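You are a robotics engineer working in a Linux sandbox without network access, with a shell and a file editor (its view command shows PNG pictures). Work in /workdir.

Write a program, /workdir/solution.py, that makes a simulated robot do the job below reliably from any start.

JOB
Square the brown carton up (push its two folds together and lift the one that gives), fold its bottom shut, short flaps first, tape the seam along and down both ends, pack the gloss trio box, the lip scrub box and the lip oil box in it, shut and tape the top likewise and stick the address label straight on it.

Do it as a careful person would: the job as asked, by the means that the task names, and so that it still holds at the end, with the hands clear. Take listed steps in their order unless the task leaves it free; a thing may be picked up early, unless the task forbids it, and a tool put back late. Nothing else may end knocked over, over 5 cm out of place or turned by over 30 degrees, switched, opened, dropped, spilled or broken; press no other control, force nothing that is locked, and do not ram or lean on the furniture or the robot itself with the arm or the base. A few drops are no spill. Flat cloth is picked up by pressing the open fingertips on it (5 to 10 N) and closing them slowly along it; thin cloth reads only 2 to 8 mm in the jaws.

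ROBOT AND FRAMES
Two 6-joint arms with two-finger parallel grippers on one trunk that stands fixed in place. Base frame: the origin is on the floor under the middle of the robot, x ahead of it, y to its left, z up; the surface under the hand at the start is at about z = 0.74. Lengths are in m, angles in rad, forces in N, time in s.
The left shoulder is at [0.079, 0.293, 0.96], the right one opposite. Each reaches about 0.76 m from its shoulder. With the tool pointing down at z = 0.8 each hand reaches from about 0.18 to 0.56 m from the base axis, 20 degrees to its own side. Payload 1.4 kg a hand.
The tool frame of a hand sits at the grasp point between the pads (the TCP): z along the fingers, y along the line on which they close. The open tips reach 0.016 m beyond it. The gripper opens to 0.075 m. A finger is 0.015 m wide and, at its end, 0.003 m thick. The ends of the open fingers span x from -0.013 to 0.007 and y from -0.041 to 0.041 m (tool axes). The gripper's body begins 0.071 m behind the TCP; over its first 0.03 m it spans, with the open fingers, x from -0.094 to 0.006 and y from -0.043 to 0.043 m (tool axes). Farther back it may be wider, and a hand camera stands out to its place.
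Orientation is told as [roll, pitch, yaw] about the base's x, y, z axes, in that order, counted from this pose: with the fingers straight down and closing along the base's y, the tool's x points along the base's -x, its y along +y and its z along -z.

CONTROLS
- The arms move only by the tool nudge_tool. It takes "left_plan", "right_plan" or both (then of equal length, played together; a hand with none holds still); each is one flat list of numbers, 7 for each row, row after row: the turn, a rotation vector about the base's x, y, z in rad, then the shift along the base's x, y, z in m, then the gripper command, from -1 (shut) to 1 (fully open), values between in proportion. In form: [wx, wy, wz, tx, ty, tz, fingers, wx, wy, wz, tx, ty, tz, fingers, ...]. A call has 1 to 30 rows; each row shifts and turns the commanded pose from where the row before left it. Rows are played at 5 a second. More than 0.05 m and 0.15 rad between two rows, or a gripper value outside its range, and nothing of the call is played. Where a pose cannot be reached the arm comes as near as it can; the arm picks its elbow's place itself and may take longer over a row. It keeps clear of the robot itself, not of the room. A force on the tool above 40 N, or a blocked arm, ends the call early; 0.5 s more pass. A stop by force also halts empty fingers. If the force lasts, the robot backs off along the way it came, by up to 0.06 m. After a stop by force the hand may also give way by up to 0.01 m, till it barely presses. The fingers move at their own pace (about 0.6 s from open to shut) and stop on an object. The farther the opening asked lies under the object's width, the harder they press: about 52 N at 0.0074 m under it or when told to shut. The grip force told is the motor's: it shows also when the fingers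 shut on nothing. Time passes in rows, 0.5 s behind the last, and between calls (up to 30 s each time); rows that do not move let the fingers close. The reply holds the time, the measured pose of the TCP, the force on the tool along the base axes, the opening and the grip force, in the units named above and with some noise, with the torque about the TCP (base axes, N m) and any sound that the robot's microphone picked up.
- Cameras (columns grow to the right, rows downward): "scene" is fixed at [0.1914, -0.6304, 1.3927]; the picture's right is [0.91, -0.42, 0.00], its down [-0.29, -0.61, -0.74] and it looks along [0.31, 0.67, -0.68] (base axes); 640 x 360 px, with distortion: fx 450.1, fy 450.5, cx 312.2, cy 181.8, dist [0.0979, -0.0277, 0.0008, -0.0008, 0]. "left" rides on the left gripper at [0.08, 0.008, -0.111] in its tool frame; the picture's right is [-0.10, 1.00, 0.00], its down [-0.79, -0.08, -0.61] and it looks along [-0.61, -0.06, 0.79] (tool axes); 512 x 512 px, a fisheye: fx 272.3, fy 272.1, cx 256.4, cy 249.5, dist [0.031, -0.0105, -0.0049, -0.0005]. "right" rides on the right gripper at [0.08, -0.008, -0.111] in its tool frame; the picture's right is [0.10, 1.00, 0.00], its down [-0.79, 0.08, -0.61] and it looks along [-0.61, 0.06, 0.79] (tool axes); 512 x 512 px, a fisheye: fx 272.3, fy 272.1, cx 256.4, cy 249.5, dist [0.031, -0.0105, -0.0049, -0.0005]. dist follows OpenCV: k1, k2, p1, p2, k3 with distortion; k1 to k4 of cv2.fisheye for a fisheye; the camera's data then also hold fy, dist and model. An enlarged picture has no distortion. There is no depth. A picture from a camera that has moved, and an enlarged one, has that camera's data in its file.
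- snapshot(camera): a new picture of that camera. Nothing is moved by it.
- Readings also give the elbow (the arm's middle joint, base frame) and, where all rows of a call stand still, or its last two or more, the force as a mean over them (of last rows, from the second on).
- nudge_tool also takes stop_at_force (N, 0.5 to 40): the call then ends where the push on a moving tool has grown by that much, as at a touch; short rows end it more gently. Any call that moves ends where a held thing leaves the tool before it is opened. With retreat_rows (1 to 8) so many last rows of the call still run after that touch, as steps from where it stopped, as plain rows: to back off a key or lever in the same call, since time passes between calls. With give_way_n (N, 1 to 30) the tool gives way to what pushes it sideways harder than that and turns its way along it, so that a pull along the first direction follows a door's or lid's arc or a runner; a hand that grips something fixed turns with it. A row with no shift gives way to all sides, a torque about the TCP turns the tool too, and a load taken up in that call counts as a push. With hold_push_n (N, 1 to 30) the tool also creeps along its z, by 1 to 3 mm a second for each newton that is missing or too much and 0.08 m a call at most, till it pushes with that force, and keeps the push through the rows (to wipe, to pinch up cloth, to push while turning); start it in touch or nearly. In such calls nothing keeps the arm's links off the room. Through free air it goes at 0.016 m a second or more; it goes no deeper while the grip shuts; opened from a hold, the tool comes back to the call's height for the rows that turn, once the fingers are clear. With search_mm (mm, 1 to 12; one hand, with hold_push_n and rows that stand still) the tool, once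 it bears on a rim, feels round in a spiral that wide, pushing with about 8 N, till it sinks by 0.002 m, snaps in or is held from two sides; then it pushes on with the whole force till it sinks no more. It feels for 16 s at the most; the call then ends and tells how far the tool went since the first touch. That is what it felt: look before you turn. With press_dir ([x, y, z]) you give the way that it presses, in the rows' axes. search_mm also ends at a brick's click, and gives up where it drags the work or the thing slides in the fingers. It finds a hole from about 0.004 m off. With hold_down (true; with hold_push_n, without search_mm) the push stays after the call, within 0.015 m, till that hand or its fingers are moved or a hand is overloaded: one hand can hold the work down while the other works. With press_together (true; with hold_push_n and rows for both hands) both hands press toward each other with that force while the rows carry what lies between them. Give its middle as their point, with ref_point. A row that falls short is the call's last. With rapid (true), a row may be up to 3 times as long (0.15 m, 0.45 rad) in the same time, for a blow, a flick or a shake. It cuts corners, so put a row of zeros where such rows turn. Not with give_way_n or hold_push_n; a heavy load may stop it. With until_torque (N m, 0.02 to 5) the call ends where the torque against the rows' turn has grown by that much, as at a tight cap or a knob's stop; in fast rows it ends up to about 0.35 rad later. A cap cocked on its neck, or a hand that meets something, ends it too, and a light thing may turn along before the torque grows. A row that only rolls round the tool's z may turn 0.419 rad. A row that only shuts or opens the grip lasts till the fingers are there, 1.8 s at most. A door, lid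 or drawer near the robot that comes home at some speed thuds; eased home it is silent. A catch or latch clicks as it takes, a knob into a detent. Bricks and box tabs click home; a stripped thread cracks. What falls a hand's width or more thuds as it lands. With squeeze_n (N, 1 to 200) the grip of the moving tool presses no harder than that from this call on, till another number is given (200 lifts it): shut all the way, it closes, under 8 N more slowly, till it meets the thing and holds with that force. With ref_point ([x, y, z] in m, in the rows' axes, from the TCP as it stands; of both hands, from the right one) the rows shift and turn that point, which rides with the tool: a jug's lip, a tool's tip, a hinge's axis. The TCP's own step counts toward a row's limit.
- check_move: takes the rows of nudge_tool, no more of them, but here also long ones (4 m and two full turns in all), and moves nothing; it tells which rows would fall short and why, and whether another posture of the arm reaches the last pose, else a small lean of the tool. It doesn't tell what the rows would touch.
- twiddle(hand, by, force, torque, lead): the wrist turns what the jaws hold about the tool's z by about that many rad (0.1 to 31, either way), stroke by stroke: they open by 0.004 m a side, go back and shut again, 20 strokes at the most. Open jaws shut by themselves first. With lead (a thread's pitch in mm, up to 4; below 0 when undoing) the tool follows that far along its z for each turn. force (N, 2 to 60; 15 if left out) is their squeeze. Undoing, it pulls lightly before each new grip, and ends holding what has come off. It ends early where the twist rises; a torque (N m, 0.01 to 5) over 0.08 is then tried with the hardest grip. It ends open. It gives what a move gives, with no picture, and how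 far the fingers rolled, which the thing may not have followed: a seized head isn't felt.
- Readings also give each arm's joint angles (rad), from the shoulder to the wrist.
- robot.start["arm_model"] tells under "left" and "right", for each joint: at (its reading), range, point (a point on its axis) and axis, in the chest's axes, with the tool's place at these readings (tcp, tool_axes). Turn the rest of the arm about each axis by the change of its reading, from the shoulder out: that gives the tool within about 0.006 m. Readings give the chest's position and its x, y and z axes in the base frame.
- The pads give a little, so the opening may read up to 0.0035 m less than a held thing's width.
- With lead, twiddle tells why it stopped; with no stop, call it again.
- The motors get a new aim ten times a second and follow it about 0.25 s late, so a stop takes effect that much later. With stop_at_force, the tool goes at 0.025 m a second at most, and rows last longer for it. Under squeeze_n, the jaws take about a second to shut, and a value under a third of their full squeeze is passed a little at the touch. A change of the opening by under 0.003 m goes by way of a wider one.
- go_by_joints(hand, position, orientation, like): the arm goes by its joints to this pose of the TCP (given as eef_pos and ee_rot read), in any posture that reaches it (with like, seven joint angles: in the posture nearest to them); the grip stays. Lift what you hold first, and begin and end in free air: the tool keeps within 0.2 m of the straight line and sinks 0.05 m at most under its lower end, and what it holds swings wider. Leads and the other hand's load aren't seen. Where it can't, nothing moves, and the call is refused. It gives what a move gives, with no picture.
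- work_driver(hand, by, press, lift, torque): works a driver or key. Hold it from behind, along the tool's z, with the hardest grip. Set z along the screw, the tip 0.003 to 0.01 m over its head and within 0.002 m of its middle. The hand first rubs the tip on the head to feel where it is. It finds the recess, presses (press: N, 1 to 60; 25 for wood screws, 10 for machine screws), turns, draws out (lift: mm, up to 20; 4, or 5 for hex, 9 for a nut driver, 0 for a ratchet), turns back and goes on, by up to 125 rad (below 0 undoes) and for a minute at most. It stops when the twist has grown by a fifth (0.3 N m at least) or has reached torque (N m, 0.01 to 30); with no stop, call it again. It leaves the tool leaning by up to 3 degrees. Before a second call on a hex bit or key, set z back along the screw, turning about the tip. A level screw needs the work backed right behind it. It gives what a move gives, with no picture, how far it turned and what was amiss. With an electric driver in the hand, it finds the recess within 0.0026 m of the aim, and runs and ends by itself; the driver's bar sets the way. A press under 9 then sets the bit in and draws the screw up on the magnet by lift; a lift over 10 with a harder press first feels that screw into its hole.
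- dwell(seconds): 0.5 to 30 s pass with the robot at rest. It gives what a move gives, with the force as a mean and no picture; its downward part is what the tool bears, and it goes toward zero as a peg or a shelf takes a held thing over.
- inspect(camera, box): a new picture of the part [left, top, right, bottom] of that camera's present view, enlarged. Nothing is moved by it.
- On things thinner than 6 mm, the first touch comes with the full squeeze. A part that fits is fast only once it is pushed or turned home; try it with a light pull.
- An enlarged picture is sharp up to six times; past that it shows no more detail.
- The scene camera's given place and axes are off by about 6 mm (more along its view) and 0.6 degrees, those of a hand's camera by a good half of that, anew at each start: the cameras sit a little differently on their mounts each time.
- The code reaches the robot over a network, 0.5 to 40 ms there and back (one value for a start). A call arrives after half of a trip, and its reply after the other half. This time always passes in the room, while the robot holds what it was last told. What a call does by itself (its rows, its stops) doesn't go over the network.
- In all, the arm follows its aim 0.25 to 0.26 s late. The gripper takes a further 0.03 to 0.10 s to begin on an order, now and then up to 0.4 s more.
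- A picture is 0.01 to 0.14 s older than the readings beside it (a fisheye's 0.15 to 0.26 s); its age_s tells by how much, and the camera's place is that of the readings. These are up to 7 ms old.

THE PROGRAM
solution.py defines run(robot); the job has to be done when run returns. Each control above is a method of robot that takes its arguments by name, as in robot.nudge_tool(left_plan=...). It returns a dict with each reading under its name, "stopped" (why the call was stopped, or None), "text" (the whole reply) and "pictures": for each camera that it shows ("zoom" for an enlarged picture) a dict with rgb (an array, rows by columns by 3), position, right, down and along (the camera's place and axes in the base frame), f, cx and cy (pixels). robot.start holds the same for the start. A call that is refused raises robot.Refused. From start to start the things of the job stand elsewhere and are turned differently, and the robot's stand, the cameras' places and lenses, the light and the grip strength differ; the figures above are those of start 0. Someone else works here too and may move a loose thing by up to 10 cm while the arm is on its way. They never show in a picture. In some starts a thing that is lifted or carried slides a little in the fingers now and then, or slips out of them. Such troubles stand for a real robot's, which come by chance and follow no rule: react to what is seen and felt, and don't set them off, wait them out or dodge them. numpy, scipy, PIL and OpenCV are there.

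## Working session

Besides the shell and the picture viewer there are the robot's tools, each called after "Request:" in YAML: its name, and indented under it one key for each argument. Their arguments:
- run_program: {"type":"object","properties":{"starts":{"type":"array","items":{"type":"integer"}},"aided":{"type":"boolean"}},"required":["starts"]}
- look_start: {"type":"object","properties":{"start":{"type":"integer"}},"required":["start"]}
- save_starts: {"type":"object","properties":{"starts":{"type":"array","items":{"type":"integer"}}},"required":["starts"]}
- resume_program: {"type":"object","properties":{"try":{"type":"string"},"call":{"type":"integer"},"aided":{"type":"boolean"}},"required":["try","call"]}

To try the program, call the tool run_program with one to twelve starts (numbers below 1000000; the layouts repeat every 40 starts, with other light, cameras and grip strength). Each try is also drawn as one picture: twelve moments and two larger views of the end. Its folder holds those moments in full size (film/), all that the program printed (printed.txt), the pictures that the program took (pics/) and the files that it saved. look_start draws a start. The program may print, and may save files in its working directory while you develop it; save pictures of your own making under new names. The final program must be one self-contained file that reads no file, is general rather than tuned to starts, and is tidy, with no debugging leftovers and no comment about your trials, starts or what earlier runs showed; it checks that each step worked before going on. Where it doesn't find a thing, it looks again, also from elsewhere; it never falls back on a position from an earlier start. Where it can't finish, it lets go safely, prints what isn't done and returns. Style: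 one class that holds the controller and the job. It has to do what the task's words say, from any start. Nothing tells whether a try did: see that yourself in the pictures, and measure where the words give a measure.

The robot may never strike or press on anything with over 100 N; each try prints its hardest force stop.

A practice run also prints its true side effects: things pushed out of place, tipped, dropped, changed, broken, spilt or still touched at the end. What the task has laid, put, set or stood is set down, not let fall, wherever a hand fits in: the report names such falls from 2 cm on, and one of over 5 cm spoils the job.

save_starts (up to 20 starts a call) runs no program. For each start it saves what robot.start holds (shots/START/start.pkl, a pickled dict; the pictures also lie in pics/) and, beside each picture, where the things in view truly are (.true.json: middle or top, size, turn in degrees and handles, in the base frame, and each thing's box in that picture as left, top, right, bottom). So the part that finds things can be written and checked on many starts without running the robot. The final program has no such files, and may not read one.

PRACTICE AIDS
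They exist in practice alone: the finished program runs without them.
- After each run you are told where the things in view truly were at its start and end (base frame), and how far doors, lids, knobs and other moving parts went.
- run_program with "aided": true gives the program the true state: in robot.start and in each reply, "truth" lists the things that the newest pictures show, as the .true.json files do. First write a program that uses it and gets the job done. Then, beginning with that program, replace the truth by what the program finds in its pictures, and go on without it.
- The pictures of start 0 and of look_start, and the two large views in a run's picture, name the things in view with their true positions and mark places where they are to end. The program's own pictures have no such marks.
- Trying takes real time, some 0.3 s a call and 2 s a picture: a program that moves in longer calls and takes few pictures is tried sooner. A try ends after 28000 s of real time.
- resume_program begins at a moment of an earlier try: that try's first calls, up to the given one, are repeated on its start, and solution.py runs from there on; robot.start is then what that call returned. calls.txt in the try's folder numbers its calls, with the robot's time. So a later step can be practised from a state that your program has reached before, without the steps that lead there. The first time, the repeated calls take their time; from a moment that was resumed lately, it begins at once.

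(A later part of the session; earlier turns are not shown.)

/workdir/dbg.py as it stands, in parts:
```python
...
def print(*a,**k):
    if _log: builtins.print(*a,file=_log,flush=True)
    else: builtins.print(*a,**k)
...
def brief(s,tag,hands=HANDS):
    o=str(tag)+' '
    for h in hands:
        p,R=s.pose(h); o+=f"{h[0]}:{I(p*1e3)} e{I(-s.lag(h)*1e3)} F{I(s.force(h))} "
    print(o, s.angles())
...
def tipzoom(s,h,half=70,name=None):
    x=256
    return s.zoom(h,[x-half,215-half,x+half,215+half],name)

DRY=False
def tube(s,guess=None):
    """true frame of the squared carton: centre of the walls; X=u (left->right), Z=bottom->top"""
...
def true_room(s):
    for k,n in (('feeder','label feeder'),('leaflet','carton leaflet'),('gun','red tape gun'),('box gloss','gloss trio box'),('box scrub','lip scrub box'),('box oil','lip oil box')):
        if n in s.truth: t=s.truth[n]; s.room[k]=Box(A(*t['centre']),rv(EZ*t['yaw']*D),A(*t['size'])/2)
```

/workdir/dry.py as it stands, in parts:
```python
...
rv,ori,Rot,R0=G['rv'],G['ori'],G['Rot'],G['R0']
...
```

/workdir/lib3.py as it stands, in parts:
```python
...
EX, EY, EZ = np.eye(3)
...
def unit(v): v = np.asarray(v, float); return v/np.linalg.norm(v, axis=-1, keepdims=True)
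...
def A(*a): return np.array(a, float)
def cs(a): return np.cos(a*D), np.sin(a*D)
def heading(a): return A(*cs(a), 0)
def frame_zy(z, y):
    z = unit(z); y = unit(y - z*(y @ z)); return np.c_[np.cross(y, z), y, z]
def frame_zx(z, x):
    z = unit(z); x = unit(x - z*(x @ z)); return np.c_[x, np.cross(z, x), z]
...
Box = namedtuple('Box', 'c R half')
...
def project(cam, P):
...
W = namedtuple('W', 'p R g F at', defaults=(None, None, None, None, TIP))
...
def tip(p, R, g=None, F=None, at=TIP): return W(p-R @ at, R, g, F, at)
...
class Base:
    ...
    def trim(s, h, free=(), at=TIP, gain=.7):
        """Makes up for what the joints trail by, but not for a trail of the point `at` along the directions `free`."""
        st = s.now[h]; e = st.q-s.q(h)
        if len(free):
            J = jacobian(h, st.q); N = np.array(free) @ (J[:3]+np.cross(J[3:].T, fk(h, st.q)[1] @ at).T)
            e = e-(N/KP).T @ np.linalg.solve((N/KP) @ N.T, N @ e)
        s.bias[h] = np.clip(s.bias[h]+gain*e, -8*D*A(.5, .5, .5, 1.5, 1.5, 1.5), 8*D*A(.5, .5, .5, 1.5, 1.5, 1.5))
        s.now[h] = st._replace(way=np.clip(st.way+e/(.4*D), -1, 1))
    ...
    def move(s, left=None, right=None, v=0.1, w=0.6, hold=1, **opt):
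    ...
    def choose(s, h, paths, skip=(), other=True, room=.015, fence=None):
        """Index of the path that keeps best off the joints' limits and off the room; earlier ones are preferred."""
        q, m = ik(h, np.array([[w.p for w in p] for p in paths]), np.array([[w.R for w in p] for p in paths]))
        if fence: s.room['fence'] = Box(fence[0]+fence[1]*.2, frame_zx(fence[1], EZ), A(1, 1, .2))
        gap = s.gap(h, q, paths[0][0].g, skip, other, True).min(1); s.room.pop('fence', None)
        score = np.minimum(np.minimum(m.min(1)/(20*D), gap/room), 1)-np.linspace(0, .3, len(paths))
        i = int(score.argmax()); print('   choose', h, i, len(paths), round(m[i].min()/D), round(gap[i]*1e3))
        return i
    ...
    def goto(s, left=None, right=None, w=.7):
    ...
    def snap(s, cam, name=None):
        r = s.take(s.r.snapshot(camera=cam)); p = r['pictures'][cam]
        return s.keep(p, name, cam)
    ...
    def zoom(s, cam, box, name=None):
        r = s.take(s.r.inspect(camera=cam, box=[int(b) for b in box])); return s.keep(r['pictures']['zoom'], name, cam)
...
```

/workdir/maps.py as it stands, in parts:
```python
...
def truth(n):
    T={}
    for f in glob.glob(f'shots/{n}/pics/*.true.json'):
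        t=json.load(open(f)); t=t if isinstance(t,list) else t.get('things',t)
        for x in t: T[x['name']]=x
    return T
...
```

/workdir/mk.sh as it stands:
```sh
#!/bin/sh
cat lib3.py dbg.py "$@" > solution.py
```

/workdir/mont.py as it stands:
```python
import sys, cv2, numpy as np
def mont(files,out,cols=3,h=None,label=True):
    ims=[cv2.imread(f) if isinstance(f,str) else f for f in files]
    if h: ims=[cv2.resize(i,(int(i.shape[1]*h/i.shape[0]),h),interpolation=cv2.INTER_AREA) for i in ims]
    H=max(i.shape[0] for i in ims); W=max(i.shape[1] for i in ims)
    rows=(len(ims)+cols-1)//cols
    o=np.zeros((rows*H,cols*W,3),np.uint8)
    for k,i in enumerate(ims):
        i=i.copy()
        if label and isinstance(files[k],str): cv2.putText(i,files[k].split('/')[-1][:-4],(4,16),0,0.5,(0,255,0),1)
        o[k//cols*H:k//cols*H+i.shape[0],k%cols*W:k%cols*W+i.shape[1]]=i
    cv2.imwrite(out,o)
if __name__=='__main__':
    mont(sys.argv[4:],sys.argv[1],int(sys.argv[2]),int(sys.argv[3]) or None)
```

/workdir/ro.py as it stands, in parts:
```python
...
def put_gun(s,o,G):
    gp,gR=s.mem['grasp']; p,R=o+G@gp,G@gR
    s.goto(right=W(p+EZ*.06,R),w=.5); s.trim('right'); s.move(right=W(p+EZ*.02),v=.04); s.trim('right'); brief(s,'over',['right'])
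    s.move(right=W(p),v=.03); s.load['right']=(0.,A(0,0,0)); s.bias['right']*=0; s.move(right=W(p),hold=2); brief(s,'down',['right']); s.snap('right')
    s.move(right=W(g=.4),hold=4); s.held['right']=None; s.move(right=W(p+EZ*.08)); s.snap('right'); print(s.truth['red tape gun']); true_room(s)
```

Request:
resume_program:
  try: "038_start26"
  call: 138
  aided: true

```text
start 26: the program ran to its end; ended at 360 s after 32 calls; force stops 0; side effects: parcel label is still touched; picture: runs/039_start26/film.png
truly, at the start (base frame, m): brown carton middle [0.428, -0.116, 0.742], turned -101.0 degrees; gloss trio box middle [0.338, 0.254, 0.753], turned 96.0 degrees; brown carton inside top [0.384, -0.107, 0.823], turned -101.0 degrees; lip scrub box middle [0.483, 0.357, 0.76], turned -58.0 degrees; lip oil box middle [0.317, 0.119, 0.756], turned 109.0 degrees; address label middle [0.579, 0.162, 0.815], turned -103.0 degrees; brown carton left bottom flap middle [0.348, -0.07, 0.748], turned to 0.0 degrees (shut 90.0, open 0.0); brown carton front bottom flap middle [0.338, -0.099, 0.742], turned to 0.0 degrees (shut 90.0, open 0.0); brown carton left wall middle [0.434, -0.086, 0.748], turned to 2.0 degrees (shut 90.0, open 0.0); brown carton back bottom flap middle [0.308, -0.256, 0.751], turned to 0.0 degrees (shut 90.0, open 0.0); brown carton back wall middle [0.398, -0.273, 0.751], turned to 178.0 degrees (shut 90.0, open 0.0); brown carton right bottom flap middle [0.307, -0.286, 0.745], turned to -0.0 degrees (shut 90.0, open 0.0); brown carton left top flap middle [0.52, -0.103, 0.748], turned to 0.0 degrees (shut 90.0, open 0.0); brown carton front top flap middle [0.518, -0.133, 0.742], turned to 0.0 degrees (shut 90.0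, open 0.0); brown carton right wall middle [0.392, -0.303, 0.745], turned to 2.0 degrees (shut 90.0, open 0.0); label feeder middle [0.604, 0.156, 0.777], turned -103.0 degrees
truly, at the end (base frame, m): brown carton middle [0.414, -0.139, 0.792], turned 167.0 degrees; gloss trio box middle [0.338, 0.254, 0.753], turned 96.0 degrees; lip scrub box middle [0.483, 0.357, 0.76], turned -58.0 degrees; lip oil box middle [0.317, 0.119, 0.756], turned 109.0 degrees; address label middle [0.579, 0.162, 0.815], turned -103.0 degrees; brown carton back top flap middle [0.445, 0.022, 0.884], turned to -0.2 degrees (shut 90.0, open 0.0); brown carton back wall middle [0.445, 0.022, 0.792], turned to 92.3 degrees (shut 90.0, open 0.0); brown carton front top flap middle [0.414, -0.138, 0.884], turned to 1.2 degrees (shut 90.0, open 0.0); brown carton front bottom flap middle [0.423, -0.099, 0.742], turned to 90.2 degrees (shut 90.0, open 0.0); brown carton back bottom flap middle [0.436, -0.018, 0.742], turned to 90.1 degrees (shut 90.0, open 0.0); brown carton left top flap middle [0.538, -0.084, 0.88], turned to -0.0 degrees (shut 90.0, open 0.0); brown carton left wall middle [0.538, -0.084, 0.792], turned to 87.7 degrees (shut 90.0, open 0.0); brown carton left bottom flap middle [0.498, -0.076, 0.746], turned to 89.9 degrees (shut 90.0, open 0.0); brown carton right top flap middle [0.321, -0.033, 0.88], turned to 0.9 degrees (shut 90.0, open 0.0); brown carton right wall middle [0.32, -0.033, 0.792], turned to 87.7 degrees (shut 90.0, open 0.0); label feeder middle [0.604, 0.156, 0.777], turned -103.0 degrees
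truly, parts that move: brown carton left bottom flap turns from 90 (shut) to 0 (open) degrees: 0 at the start, 0 to 90.3 on the way, 89.9 at the end; brown carton front bottom flap turns from 90 (shut) to 0 (open) degrees: 0 at the start, 0 to 90.3 on the way, 90.2 at the end; brown carton left wall turns from 90 (shut) to 0 (open) degrees: 2 at the start, 2 to 87.7 on the way, 87.7 at the end; brown carton back bottom flap turns from 90 (shut) to 0 (open) degrees: 0 at the start, 0 to 90.3 on the way, 90.1 at the end; brown carton back wall turns from 90 (shut) to 0 (open) degrees: 178 at the start, 92.3 to 178 on the way, 92.3 at the end; brown carton right bottom flap turns from 90 (shut) to 0 (open) degrees: -0 at the start, -0 to 90 on the way, 90 at the end; brown carton left top flap turns from 90 (shut) to 0 (open) degrees: 0 at the start, 0 to 0 on the way, -0 at the end; brown carton front top flap turns from 90 (shut) to 0 (open) degrees: 0 at the start, -0.5 to 1.2 on the way, 1.2 at the end
```

```bash
cd /workdir; R=$(ls -d runs/* | tail -1); cat $R/log.txt; python3 mont.py v/m.png 3 360 $R/0*.png
```

```text
restored (np.float64(0.12719942404607718), '/workdir/runs/038_start26/states3.pkl', 277.8)
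   tube 10 442,-41,870 u 85,-52,0 w 0,0,-100 res 3.0
over r:412,-611,800 e-1,-1,3 F1,0,-2  bbf=90 fbf=90 lbf=90 rbf=90 rw=88
down r:411,-609,781 e-2,1,4 F0,-1,5  bbf=90 fbf=90 lbf=90 rbf=90 rw=88
{'name': 'red tape gun', 'centre': [0.453, -0.58, 0.769], 'size': [0.307, 0.125, 0.058], 'yaw': 19.0, 'tilt': 0, 'foot_top_z': [0.74, 0.798], 'handles': [[0.37, -0.627, 0.769]]}
   choose left 15 48 20 11
(47, 5, 1)
   choose right 20 48 12 70
(47, 35, -1)
 l-6,53,107,-60,158,-85 r43,-5,163,-39,113,-53
near l:490,56,874 e1,-1,3 F0,1,2 r:375,-130,873 e-3,-3,-4 F-2,-4,3  bbf=90 fbf=90 lbf=90 rbf=90 rw=88
grip l:481,44,872 e-1,-4,1 F6,4,-3 r:381,-116,874 e-3,2,-4 F-5,-7,2  bbf=90 fbf=90 lbf=90 rbf=90 rw=88
half l:464,41,928 e-2,0,-8 F0,6,-2 r:402,-137,941 e5,1,3 F-7,-5,-3  bbf=90 fbf=90 lbf=90 rbf=90 rw=88
turned l:453,36,876 e-1,3,-3 F-7,8,0 r:419,-149,890 e6,7,14 F-7,-4,2  bbf=90 fbf=90 lbf=90 rbf=90 rtf=4 rw=88
   tube 11 436,-55,872 u 12,-10,-99 w -97,20,-14 res 3.3
down l:453,34,862 e-1,1,1 F1,8,2 r:418,-150,878 e6,5,19 F0,-8,6  bbf=90 fbf=90 lbf=90 rbf=90 rw=88
free l:461,64,864 e0,2,-1 F-7,0,0 r:408,-185,866 e2,-1,3 F4,0,0  bbf=90 fbf=90 lbf=90 rbf=90 rw=88
   tube 11 431,-53,854 u 1,3,-100 w -98,20,0 res 2.8
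   choose left 13 48 13 5
(47, 15, 1)
   choose right 10 48 14 42
(40, 45, -1)
 l-10,41,134,-68,137,-89 r12,-4,161,-35,61,-69
near l:446,55,858 e0,0,1 F-1,2,3 r:394,-160,857 e-3,-3,-4 F-3,-3,2  bbf=90 fbf=90 lbf=90 rbf=90 rw=88
grip l:443,41,860 e0,-2,3 F0,8,3 r:398,-142,862 e-3,4,1 F-4,-7,3  bbf=90 fbf=90 lbf=90 rbf=90 rw=88
half l:446,36,883 e-2,-2,0 F-4,7,0 r:409,-149,886 e3,2,3 F-6,-4,0  bbf=90 fbf=90 lbf=90 rbf=90 rw=88
turned l:463,28,844 e8,-5,24 F-6,8,9 r:419,-155,815 e6,1,0 F-6,-4,0  bbf=90 fbf=90 lbf=90 rbf=90 rw=88
   tube 11 429,-59,793 u -98,21,0 w 0,0,100 res 2.3
down l:465,27,844 e9,-5,43 F-8,10,17 r:419,-155,812 e6,2,16 F-3,-7,6  bbf=90 fbf=90 lbf=90 rbf=90 rw=88
free l:465,39,849 e2,-23,45 F-6,-5,12 r:408,-185,806 e1,0,5 F-2,2,1  bbf=90 fbf=90 lbf=90 rbf=90 rw=88
   tube 11 429,-59,793 u -98,21,0 w 0,0,100 res 2.1
```

View /workdir/v/m.png

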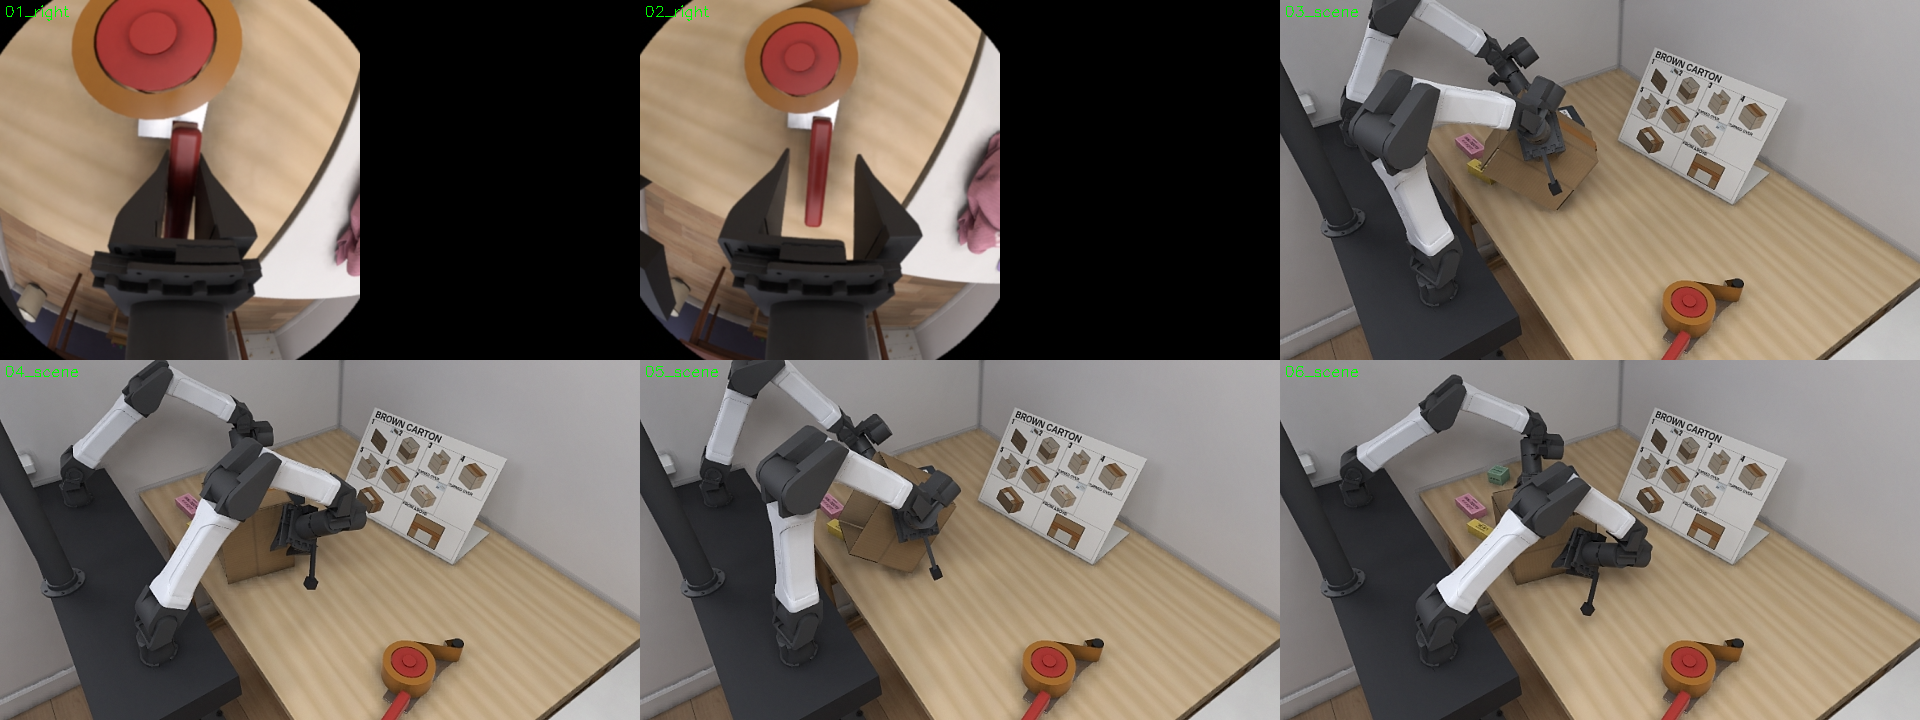

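```bash
cd /workdir
cat runs/039_start26/calls.txt | sed -n '1,14p'; cat > lk.py <<'E'
def look_pose(h,target,dirn,dist,up):
    k=1 if h=='left' else -1
    R=frame_zx(dirn,up)@frame_zx(A(-.3,0,1),EX).T
    return W(target-unit(dirn)*dist-R@A(.08,.008*k,-.111),R,1)
def look(s,h,target,dirs,dist,name,z=110):
    C=[look_pose(h,target,d,dist,heading(a)) for d in dirs for a in range(0,360,30)]
    s.goto(**{h:C[s.choose(h,[[x] for x in C],room=.03)]}); p=s.snap(h,name)
    if p and z: x=project(p,target); s.zoom(h,np.clip([x[0]-z,x[1]-z,x[0]+z,x[1]+z],0,511),name+'z')
def label_true(s):
    t=s.truth['address label']; return A(*t['centre']),heading(t['yaw']+90)
E
cat > e16.py <<'E'
def run(robot):
    s=Base(robot); true_room(s); L,a=label_true(s); b=np.cross(EZ,a)
    s.room['label']=Box(L,np.c_[a,b,EZ],A(.06,.045,.004))
    look(s,'left',L-a*.04,[a-EZ*.25+b*-.4,a-EZ*.4-b*.5],.22,'front',70)
    look(s,'left',L-a*.04,[-b-EZ*.3+a*.4,-b-EZ*.5+a*.5],.22,'side',70)
    look(s,'left',L-a*.02,[-EZ+a*.3],.22,'top',90)
    s.zoom('scene',[380,40,610,220],'leaflet')
E
./mk.sh gn.py lk.py e16.py; python3 dry.py runs/038_start26/end.pkl
```

```text
1 4.6 s nudge_tool
2 6.7 s nudge_tool
3 8.2 s nudge_tool
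4 9.8 s nudge_tool
5 10.9 s nudge_tool
6 12.7 s nudge_tool
7 14.7 s nudge_tool
8 16.2 s nudge_tool
9 17.4 s nudge_tool
10 19.3 s nudge_tool
11 21.7 s nudge_tool
12 24.2 s nudge_tool
13 31.8 s dwell
14 35.5 s nudge_tool
restored (np.float64(0.002), '/workdir/runs/038_start26/states3.pkl', 277.8)
   choose left 5 24 44 78
   choose left 15 24 24 99
   choose left 9 12 30 98
ok 3 calls 15 s
```

Request:
resume_program:
  try: "038_start26"
  call: 138
  aided: true

```text
start 26: the program ran to its end; ended at 294 s after 10 calls; force stops 0; side effects: tape gun is still touched; picture: runs/040_start26/film.png
truly, at the start (base frame, m): brown carton middle [0.428, -0.116, 0.742], turned -101.0 degrees; gloss trio box middle [0.338, 0.254, 0.753], turned 96.0 degrees; brown carton inside top [0.384, -0.107, 0.823], turned -101.0 degrees; lip scrub box middle [0.483, 0.357, 0.76], turned -58.0 degrees; lip oil box middle [0.317, 0.119, 0.756], turned 109.0 degrees; address label middle [0.579, 0.162, 0.815], turned -103.0 degrees; brown carton left bottom flap middle [0.348, -0.07, 0.748], turned to 0.0 degrees (shut 90.0, open 0.0); brown carton front bottom flap middle [0.338, -0.099, 0.742], turned to 0.0 degrees (shut 90.0, open 0.0); brown carton left wall middle [0.434, -0.086, 0.748], turned to 2.0 degrees (shut 90.0, open 0.0); brown carton back bottom flap middle [0.308, -0.256, 0.751], turned to 0.0 degrees (shut 90.0, open 0.0); brown carton back wall middle [0.398, -0.273, 0.751], turned to 178.0 degrees (shut 90.0, open 0.0); brown carton right bottom flap middle [0.307, -0.286, 0.745], turned to -0.0 degrees (shut 90.0, open 0.0); brown carton left top flap middle [0.52, -0.103, 0.748], turned to 0.0 degrees (shut 90.0, open 0.0);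 brown carton front top flap middle [0.518, -0.133, 0.742], turned to 0.0 degrees (shut 90.0, open 0.0); brown carton right wall middle [0.392, -0.303, 0.745], turned to 2.0 degrees (shut 90.0, open 0.0); label feeder middle [0.604, 0.156, 0.777], turned -103.0 degrees
truly, at the end (base frame, m): brown carton middle [0.398, -0.109, 0.871], turned -30.0 degrees; gloss trio box middle [0.338, 0.254, 0.753], turned 96.0 degrees; brown carton inside top [0.44, -0.039, 0.916], turned -30.0 degrees; lip scrub box middle [0.483, 0.357, 0.76], turned -58.0 degrees; lip oil box middle [0.317, 0.119, 0.756], turned 109.0 degrees; address label middle [0.579, 0.162, 0.815], turned -103.0 degrees; red tape gun middle [0.283, -0.266, 1.121], turned -53.0 degrees; label feeder middle [0.604, 0.156, 0.777], turned -103.0 degrees; brown carton back wall middle [0.486, 0.028, 0.871], turned to 92.3 degrees (shut 90.0, open 0.0); brown carton back top flap middle [0.486, 0.028, 0.78], turned to 1.3 degrees (shut 90.0, open 0.0); brown carton back bottom flap middle [0.466, -0.007, 0.922], turned to 90.3 degrees (shut 90.0, open 0.0); brown carton left bottom flap middle [0.38, -0.006, 0.918], turned to 90.2 degrees (shut 90.0, open 0.0); brown carton left wall middle [0.346, 0.016, 0.871], turned to 87.7 degrees (shut 90.0, open 0.0); brown carton right bottom flap middle [0.505, -0.075, 0.918], turned to 90.0 degrees (shut 90.0, open 0.0); brown carton left top flap middle [0.346, 0.016, 0.784], turned to -0.0 degrees (shut 90.0, open 0.0); brown carton right wall middle [0.539, -0.097, 0.871], turned to 87.7 degrees (shut 90.0, open 0.0)
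truly, parts that move: brown carton left bottom flap turns from 90 (shut) to 0 (open) degrees: 0 at the start, 0 to 90.2 on the way, 90.2 at the end; brown carton front bottom flap turns from 90 (shut) to 0 (open) degrees: 0 at the start, 0 to 90.2 on the way, 90.2 at the end; brown carton left wall turns from 90 (shut) to 0 (open) degrees: 2 at the start, 2 to 87.7 on the way, 87.7 at the end; brown carton back bottom flap turns from 90 (shut) to 0 (open) degrees: 0 at the start, 0 to 90.3 on the way, 90.3 at the end; brown carton back wall turns from 90 (shut) to 0 (open) degrees: 178 at the start, 92.3 to 178 on the way, 92.3 at the end; brown carton right bottom flap turns from 90 (shut) to 0 (open) degrees: -0 at the start, -0 to 90 on the way, 90 at the end; brown carton left top flap turns from 90 (shut) to 0 (open) degrees: 0 at the start, 0 to 0 on the way, -0 at the end; brown carton front top flap turns from 90 (shut) to 0 (open) degrees: 0 at the start, -0.1 to 0 on the way, -0.1 at the end
```

```bash
cd /workdir; R=$(ls -d runs/* | tail -1); cat $R/log.txt; python3 mont.py v/m.png 2 620 $R/0*z.png $R/*leaflet.png
```

```text
restored (np.float64(0.12919942404607718), '/workdir/runs/038_start26/states3.pkl', 277.8)
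   choose left 5 24 44 78
   choose left 15 24 24 99
   choose left 9 12 30 98
```

View /workdir/v/m.png

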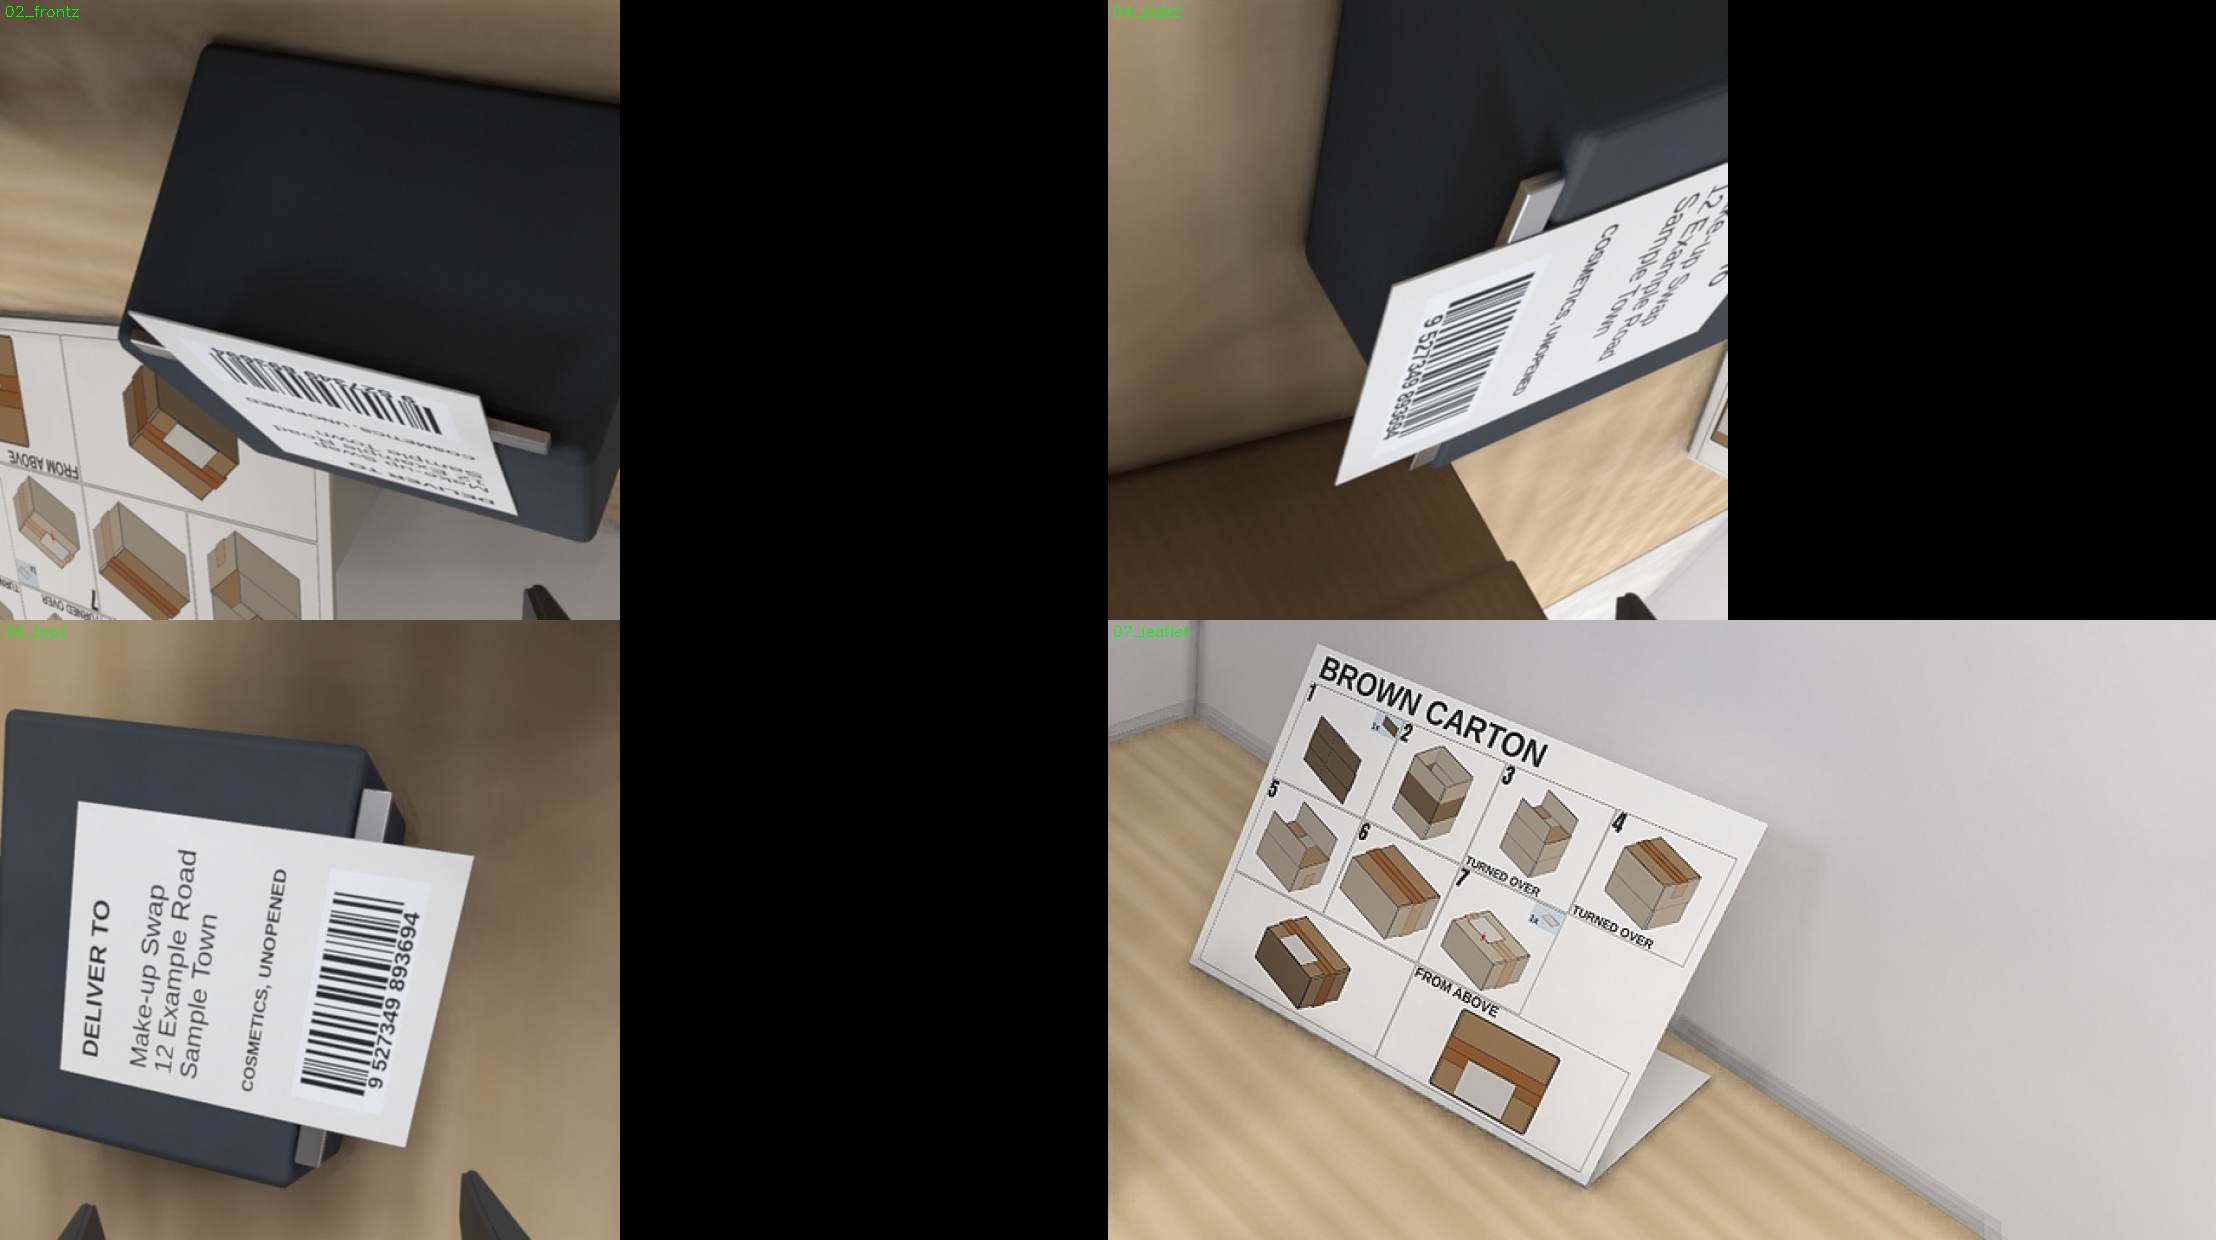

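```bash
cd /workdir; cat > e17.py <<'E'
def lab(s,tag,h='right',z=None):
    t=s.truth['address label']; print(tag,{k:v for k,v in t.items() if k not in('name','box')},round(s.last['left_grip_width'],4))
def run(robot):
    s=Base(robot); true_room(s); s.room.pop('gun',0); L,a=label_true(s); b=np.cross(EZ,a)
    c,R=tube(s,(A(.44,-.04,.87),heading(-30))); u=R[:,0]*np.sign(-R[1,0]); f=np.cross(EZ,u); c[2]=.923
    put_gun(s,A(.453,-.576,.769),rv(EZ*21*D))
    if DRY: s.room.pop('gun',0)
    def H(a,be,k): return frame_zy(a*cs(be)[0]-EZ*cs(be)[1],EZ*k)
    P=L-a*.043
    look(s,'right',P,[b*1+a*.3-EZ*.7,b+a*.5-EZ,b-EZ],.3,'x',0)
    def see(tag,P):
        p=s.snap('right',tag)
        lab(s,tag); brief(s,tag,['left'])
    O=[(be,k) for be in (22,27) for k in (1,-1)]
    be,k=O[s.choose('left',[[tip(P-a*.05,H(a,*o),-.3),tip(P,H(a,*o),-.3)] for o in O],('feeder',))]; R=H(a,be,k)
    s.goto(left=tip(P-a*.05,R,-.3)); s.trim('left'); s.move(left=tip(P-a*.025,R),v=.04); s.trim('left'); tipzoom(s,'left',90)
    s.move(left=tip(P,R),v=.03); tipzoom(s,'left',90); see('in',P)
    s.move(left=W(g=-1),hold=5); see('shut',P)
    s.move(left=tip(P+EZ*.02+a*.003,R),v=.03); see('up20',P)
    s.move(left=tip(P+EZ*.05+a*.01,R),v=.03); see('up50',P)
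    s.move(left=tip(P+EZ*.09+a*.02,R),v=.03); see('up90',P)
    s.move(left=tip(P+EZ*.14,R),v=.05); see('up140',P); tipzoom(s,'left',160)
E
./mk.sh gn.py ro.py lk.py e17.py; python3 dry.py runs/038_start26/end.pkl | cut -c1-150
```

```text
restored (np.float64(0.004), '/workdir/runs/038_start26/states3.pkl', 277.8)
      ! right {'table': -3} 10
      ! right {'table': -3} 10
      ! right {'table': -3} 10
{'name': 'red tape gun', 'centre': [0.282, -0.266, 1.123], 'size': [0.307, 0.125, 0.058], 'yaw': -53.0, 'tilt': 93, 'foot_top_z': [0.956, 1.29], 'hand
   choose right 8 36 49 39
   choose left 2 4 24 15
in {'centre': [0.579, 0.162, 0.815], 'size': [0.076, 0.114, 0.0], 'yaw': -103.0, 'tilt': 0, 'foot_top_z': [0.814, 0.816]} 0.0262
shut {'centre': [0.579, 0.162, 0.815], 'size': [0.076, 0.114, 0.0], 'yaw': -103.0, 'tilt': 0, 'foot_top_z': [0.814, 0.816]} 0.02
up20 {'centre': [0.579, 0.162, 0.815], 'size': [0.076, 0.114, 0.0], 'yaw': -103.0, 'tilt': 0, 'foot_top_z': [0.814, 0.816]} 0.02
up50 {'centre': [0.579, 0.162, 0.815], 'size': [0.076, 0.114, 0.0], 'yaw': -103.0, 'tilt': 0, 'foot_top_z': [0.814, 0.816]} 0.02
      ! left {'arm': -2} 33
up90 {'centre': [0.579, 0.162, 0.815], 'size': [0.076, 0.114, 0.0], 'yaw': -103.0, 'tilt': 0, 'foot_top_z': [0.814, 0.816]} 0.02
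      ! left {'arm': -10} 33
up140 {'centre': [0.579, 0.162, 0.815], 'size': [0.076, 0.114, 0.0], 'yaw': -103.0, 'tilt': 0, 'foot_top_z': [0.814, 0.816]} 0.02
ok 17 calls 48 s
```

```bash
cd /workdir; sed -i "s/look(s,'right',P,\[b\*1+a\*.3-EZ\*.7,b+a\*.5-EZ,b-EZ\],.3,'x',0)/look(s,'right',P+a*.04+EZ*.04,[b*1+a*.15-EZ*.55,b+a*.2-EZ*.7],.33,'x',0)/; s/p=s.snap('right',tag)/p=s.snap('right',tag) if tag=='in' else None; X=s.mem.setdefault('px',project(p,P+a*.04+EZ*.06) if p else A(256,150)); s.zoom('right',np.clip([X[0]-100,X[1]-100,X[0]+100,X[1]+100],0,511),tag+'z')/" e17.py; ./mk.sh gn.py ro.py lk.py e17.py; python3 dry.py runs/038_start26/end.pkl | cut -c1-100
```

```text
restored (np.float64(0.004), '/workdir/runs/038_start26/states3.pkl', 277.8)
      ! right {'table': -3} 10
      ! right {'table': -3} 10
      ! right {'table': -3} 10
{'name': 'red tape gun', 'centre': [0.282, -0.266, 1.123], 'size': [0.307, 0.125, 0.058], 'yaw': -53
   choose right 8 24 21 71
   choose left 2 4 24 15
in {'centre': [0.579, 0.162, 0.815], 'size': [0.076, 0.114, 0.0], 'yaw': -103.0, 'tilt': 0, 'foot_to
shut {'centre': [0.579, 0.162, 0.815], 'size': [0.076, 0.114, 0.0], 'yaw': -103.0, 'tilt': 0, 'foot_
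up20 {'centre': [0.579, 0.162, 0.815], 'size': [0.076, 0.114, 0.0], 'yaw': -103.0, 'tilt': 0, 'foot_
up50 {'centre': [0.579, 0.162, 0.815], 'size': [0.076, 0.114, 0.0], 'yaw': -103.0, 'tilt': 0, 'foot_
up90 {'centre': [0.579, 0.162, 0.815], 'size': [0.076, 0.114, 0.0], 'yaw': -103.0, 'tilt': 0, 'foot_
up140 {'centre': [0.579, 0.162, 0.815], 'size': [0.076, 0.114, 0.0], 'yaw': -103.0, 'tilt': 0, 'foot
ok 18 calls 50 s
```

Request:
resume_program:
  try: "038_start26"
  call: 138
  aided: true

```text
start 26: the program ran to its end; ended at 333 s after 31 calls; force stops 0; side effects: parcel label is still touched; picture: runs/041_start26/film.png
truly, at the start (base frame, m): brown carton middle [0.428, -0.116, 0.742], turned -101.0 degrees; gloss trio box middle [0.338, 0.254, 0.753], turned 96.0 degrees; brown carton inside top [0.384, -0.107, 0.823], turned -101.0 degrees; lip scrub box middle [0.483, 0.357, 0.76], turned -58.0 degrees; lip oil box middle [0.317, 0.119, 0.756], turned 109.0 degrees; address label middle [0.579, 0.162, 0.815], turned -103.0 degrees; brown carton left bottom flap middle [0.348, -0.07, 0.748], turned to 0.0 degrees (shut 90.0, open 0.0); brown carton front bottom flap middle [0.338, -0.099, 0.742], turned to 0.0 degrees (shut 90.0, open 0.0); brown carton left wall middle [0.434, -0.086, 0.748], turned to 2.0 degrees (shut 90.0, open 0.0); brown carton back bottom flap middle [0.308, -0.256, 0.751], turned to 0.0 degrees (shut 90.0, open 0.0); brown carton back wall middle [0.398, -0.273, 0.751], turned to 178.0 degrees (shut 90.0, open 0.0); brown carton right bottom flap middle [0.307, -0.286, 0.745], turned to -0.0 degrees (shut 90.0, open 0.0); brown carton left top flap middle [0.52, -0.103, 0.748], turned to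 0.0 degrees (shut 90.0, open 0.0); brown carton front top flap middle [0.518, -0.133, 0.742], turned to 0.0 degrees (shut 90.0, open 0.0); brown carton right wall middle [0.392, -0.303, 0.745], turned to 2.0 degrees (shut 90.0, open 0.0); label feeder middle [0.604, 0.156, 0.777], turned -103.0 degrees
truly, at the end (base frame, m): brown carton middle [0.398, -0.109, 0.871], turned -30.0 degrees; gloss trio box middle [0.338, 0.254, 0.753], turned 96.0 degrees; brown carton inside top [0.44, -0.039, 0.916], turned -30.0 degrees; lip scrub box middle [0.483, 0.357, 0.76], turned -58.0 degrees; lip oil box middle [0.317, 0.119, 0.756], turned 109.0 degrees; address label middle [0.569, 0.163, 0.918], turned -102.0 degrees; brown carton back bottom flap middle [0.466, -0.007, 0.922], turned to 90.3 degrees (shut 90.0, open 0.0); brown carton right bottom flap middle [0.505, -0.075, 0.918], turned to 90.0 degrees (shut 90.0, open 0.0); brown carton back wall middle [0.486, 0.028, 0.871], turned to 92.3 degrees (shut 90.0, open 0.0); brown carton front bottom flap middle [0.419, -0.074, 0.922], turned to 90.2 degrees (shut 90.0, open 0.0); brown carton left bottom flap middle [0.38, -0.006, 0.918], turned to 90.2 degrees (shut 90.0, open 0.0); brown carton right wall middle [0.539, -0.097, 0.871], turned to 87.7 degrees (shut 90.0, open 0.0); label feeder middle [0.604, 0.156, 0.777], turned -103.0 degrees; brown carton left wall middle [0.346, 0.016, 0.871], turned to 87.7 degrees (shut 90.0, open 0.0); brown carton back top flap middle [0.486, 0.028, 0.78], turned to 1.3 degrees (shut 90.0, open 0.0); brown carton right top flap middle [0.539, -0.097, 0.784], turned to -0.0 degrees (shut 90.0, open 0.0)
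truly, parts that move: brown carton left bottom flap turns from 90 (shut) to 0 (open) degrees: 0 at the start, 0 to 90.2 on the way, 90.2 at the end; brown carton front bottom flap turns from 90 (shut) to 0 (open) degrees: 0 at the start, 0 to 90.2 on the way, 90.2 at the end; brown carton left wall turns from 90 (shut) to 0 (open) degrees: 2 at the start, 2 to 87.7 on the way, 87.7 at the end; brown carton back bottom flap turns from 90 (shut) to 0 (open) degrees: 0 at the start, 0 to 90.3 on the way, 90.3 at the end; brown carton back wall turns from 90 (shut) to 0 (open) degrees: 178 at the start, 92.3 to 178 on the way, 92.3 at the end; brown carton right bottom flap turns from 90 (shut) to 0 (open) degrees: -0 at the start, -0 to 90 on the way, 90 at the end; brown carton left top flap turns from 90 (shut) to 0 (open) degrees: 0 at the start, 0 to 0 on the way, -0 at the end; brown carton front top flap turns from 90 (shut) to 0 (open) degrees: 0 at the start, -0.1 to 0 on the way, -0.1 at the end
```

```bash
cd /workdir; R=$(ls -d runs/* | tail -1); tail -n +6 $R/log.txt | cut -c1-160; python3 mont.py v/m.png 5 400 $R/*left.png $R/*z.png
```

```text
   choose right 8 24 21 71
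   choose left 2 4 24 15
in {'centre': [0.579, 0.162, 0.815], 'size': [0.076, 0.114, 0.0], 'yaw': -103.0, 'tilt': 0, 'foot_top_z': [0.814, 0.816]} 0.0263
in l:523,175,823 e0,0,1 F-3,1,2  bbf=90 fbf=90 lbf=90 rbf=90 rw=88
shut {'centre': [0.584, 0.159, 0.823], 'size': [0.076, 0.114, 0.0], 'yaw': -103.0, 'tilt': 0, 'foot_top_z': [0.815, 0.831]} 0.0001
shut l:529,172,836 e6,-2,15 F-5,0,4  bbf=90 fbf=90 lbf=90 rbf=90 rw=88
up20 {'centre': [0.581, 0.16, 0.824], 'size': [0.076, 0.114, 0.0], 'yaw': -103.0, 'tilt': 0, 'foot_top_z': [0.815, 0.833]} 0.0001
up20 l:527,173,840 e1,-1,-2 F-1,-1,-4  bbf=90 fbf=90 lbf=90 rbf=90 rw=88
up50 {'centre': [0.583, 0.161, 0.838], 'size': [0.076, 0.114, 0.0], 'yaw': -103.0, 'tilt': 25, 'foot_top_z': [0.815, 0.861]} 0.0001
up50 l:532,174,868 e-1,1,-4 F-1,-1,-4  bbf=90 fbf=90 lbf=90 rbf=90 rw=88
up90 {'centre': [0.586, 0.161, 0.865], 'size': [0.076, 0.114, 0.0], 'yaw': -103.0, 'tilt': 42, 'foot_top_z': [0.829, 0.9]} 0.0001
up90 l:543,172,907 e0,2,-5 F-1,0,-4  bbf=90 fbf=90 lbf=90 rbf=90 rw=88
up140 {'centre': [0.569, 0.163, 0.918], 'size': [0.076, 0.114, 0.0], 'yaw': -102.0, 'tilt': 41, 'foot_top_z': [0.882, 0.954]} 0.0001
up140 l:525,173,960 e2,-2,-3 F5,-1,-2  bbf=90 fbf=90 lbf=90 rbf=90 rw=88
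```

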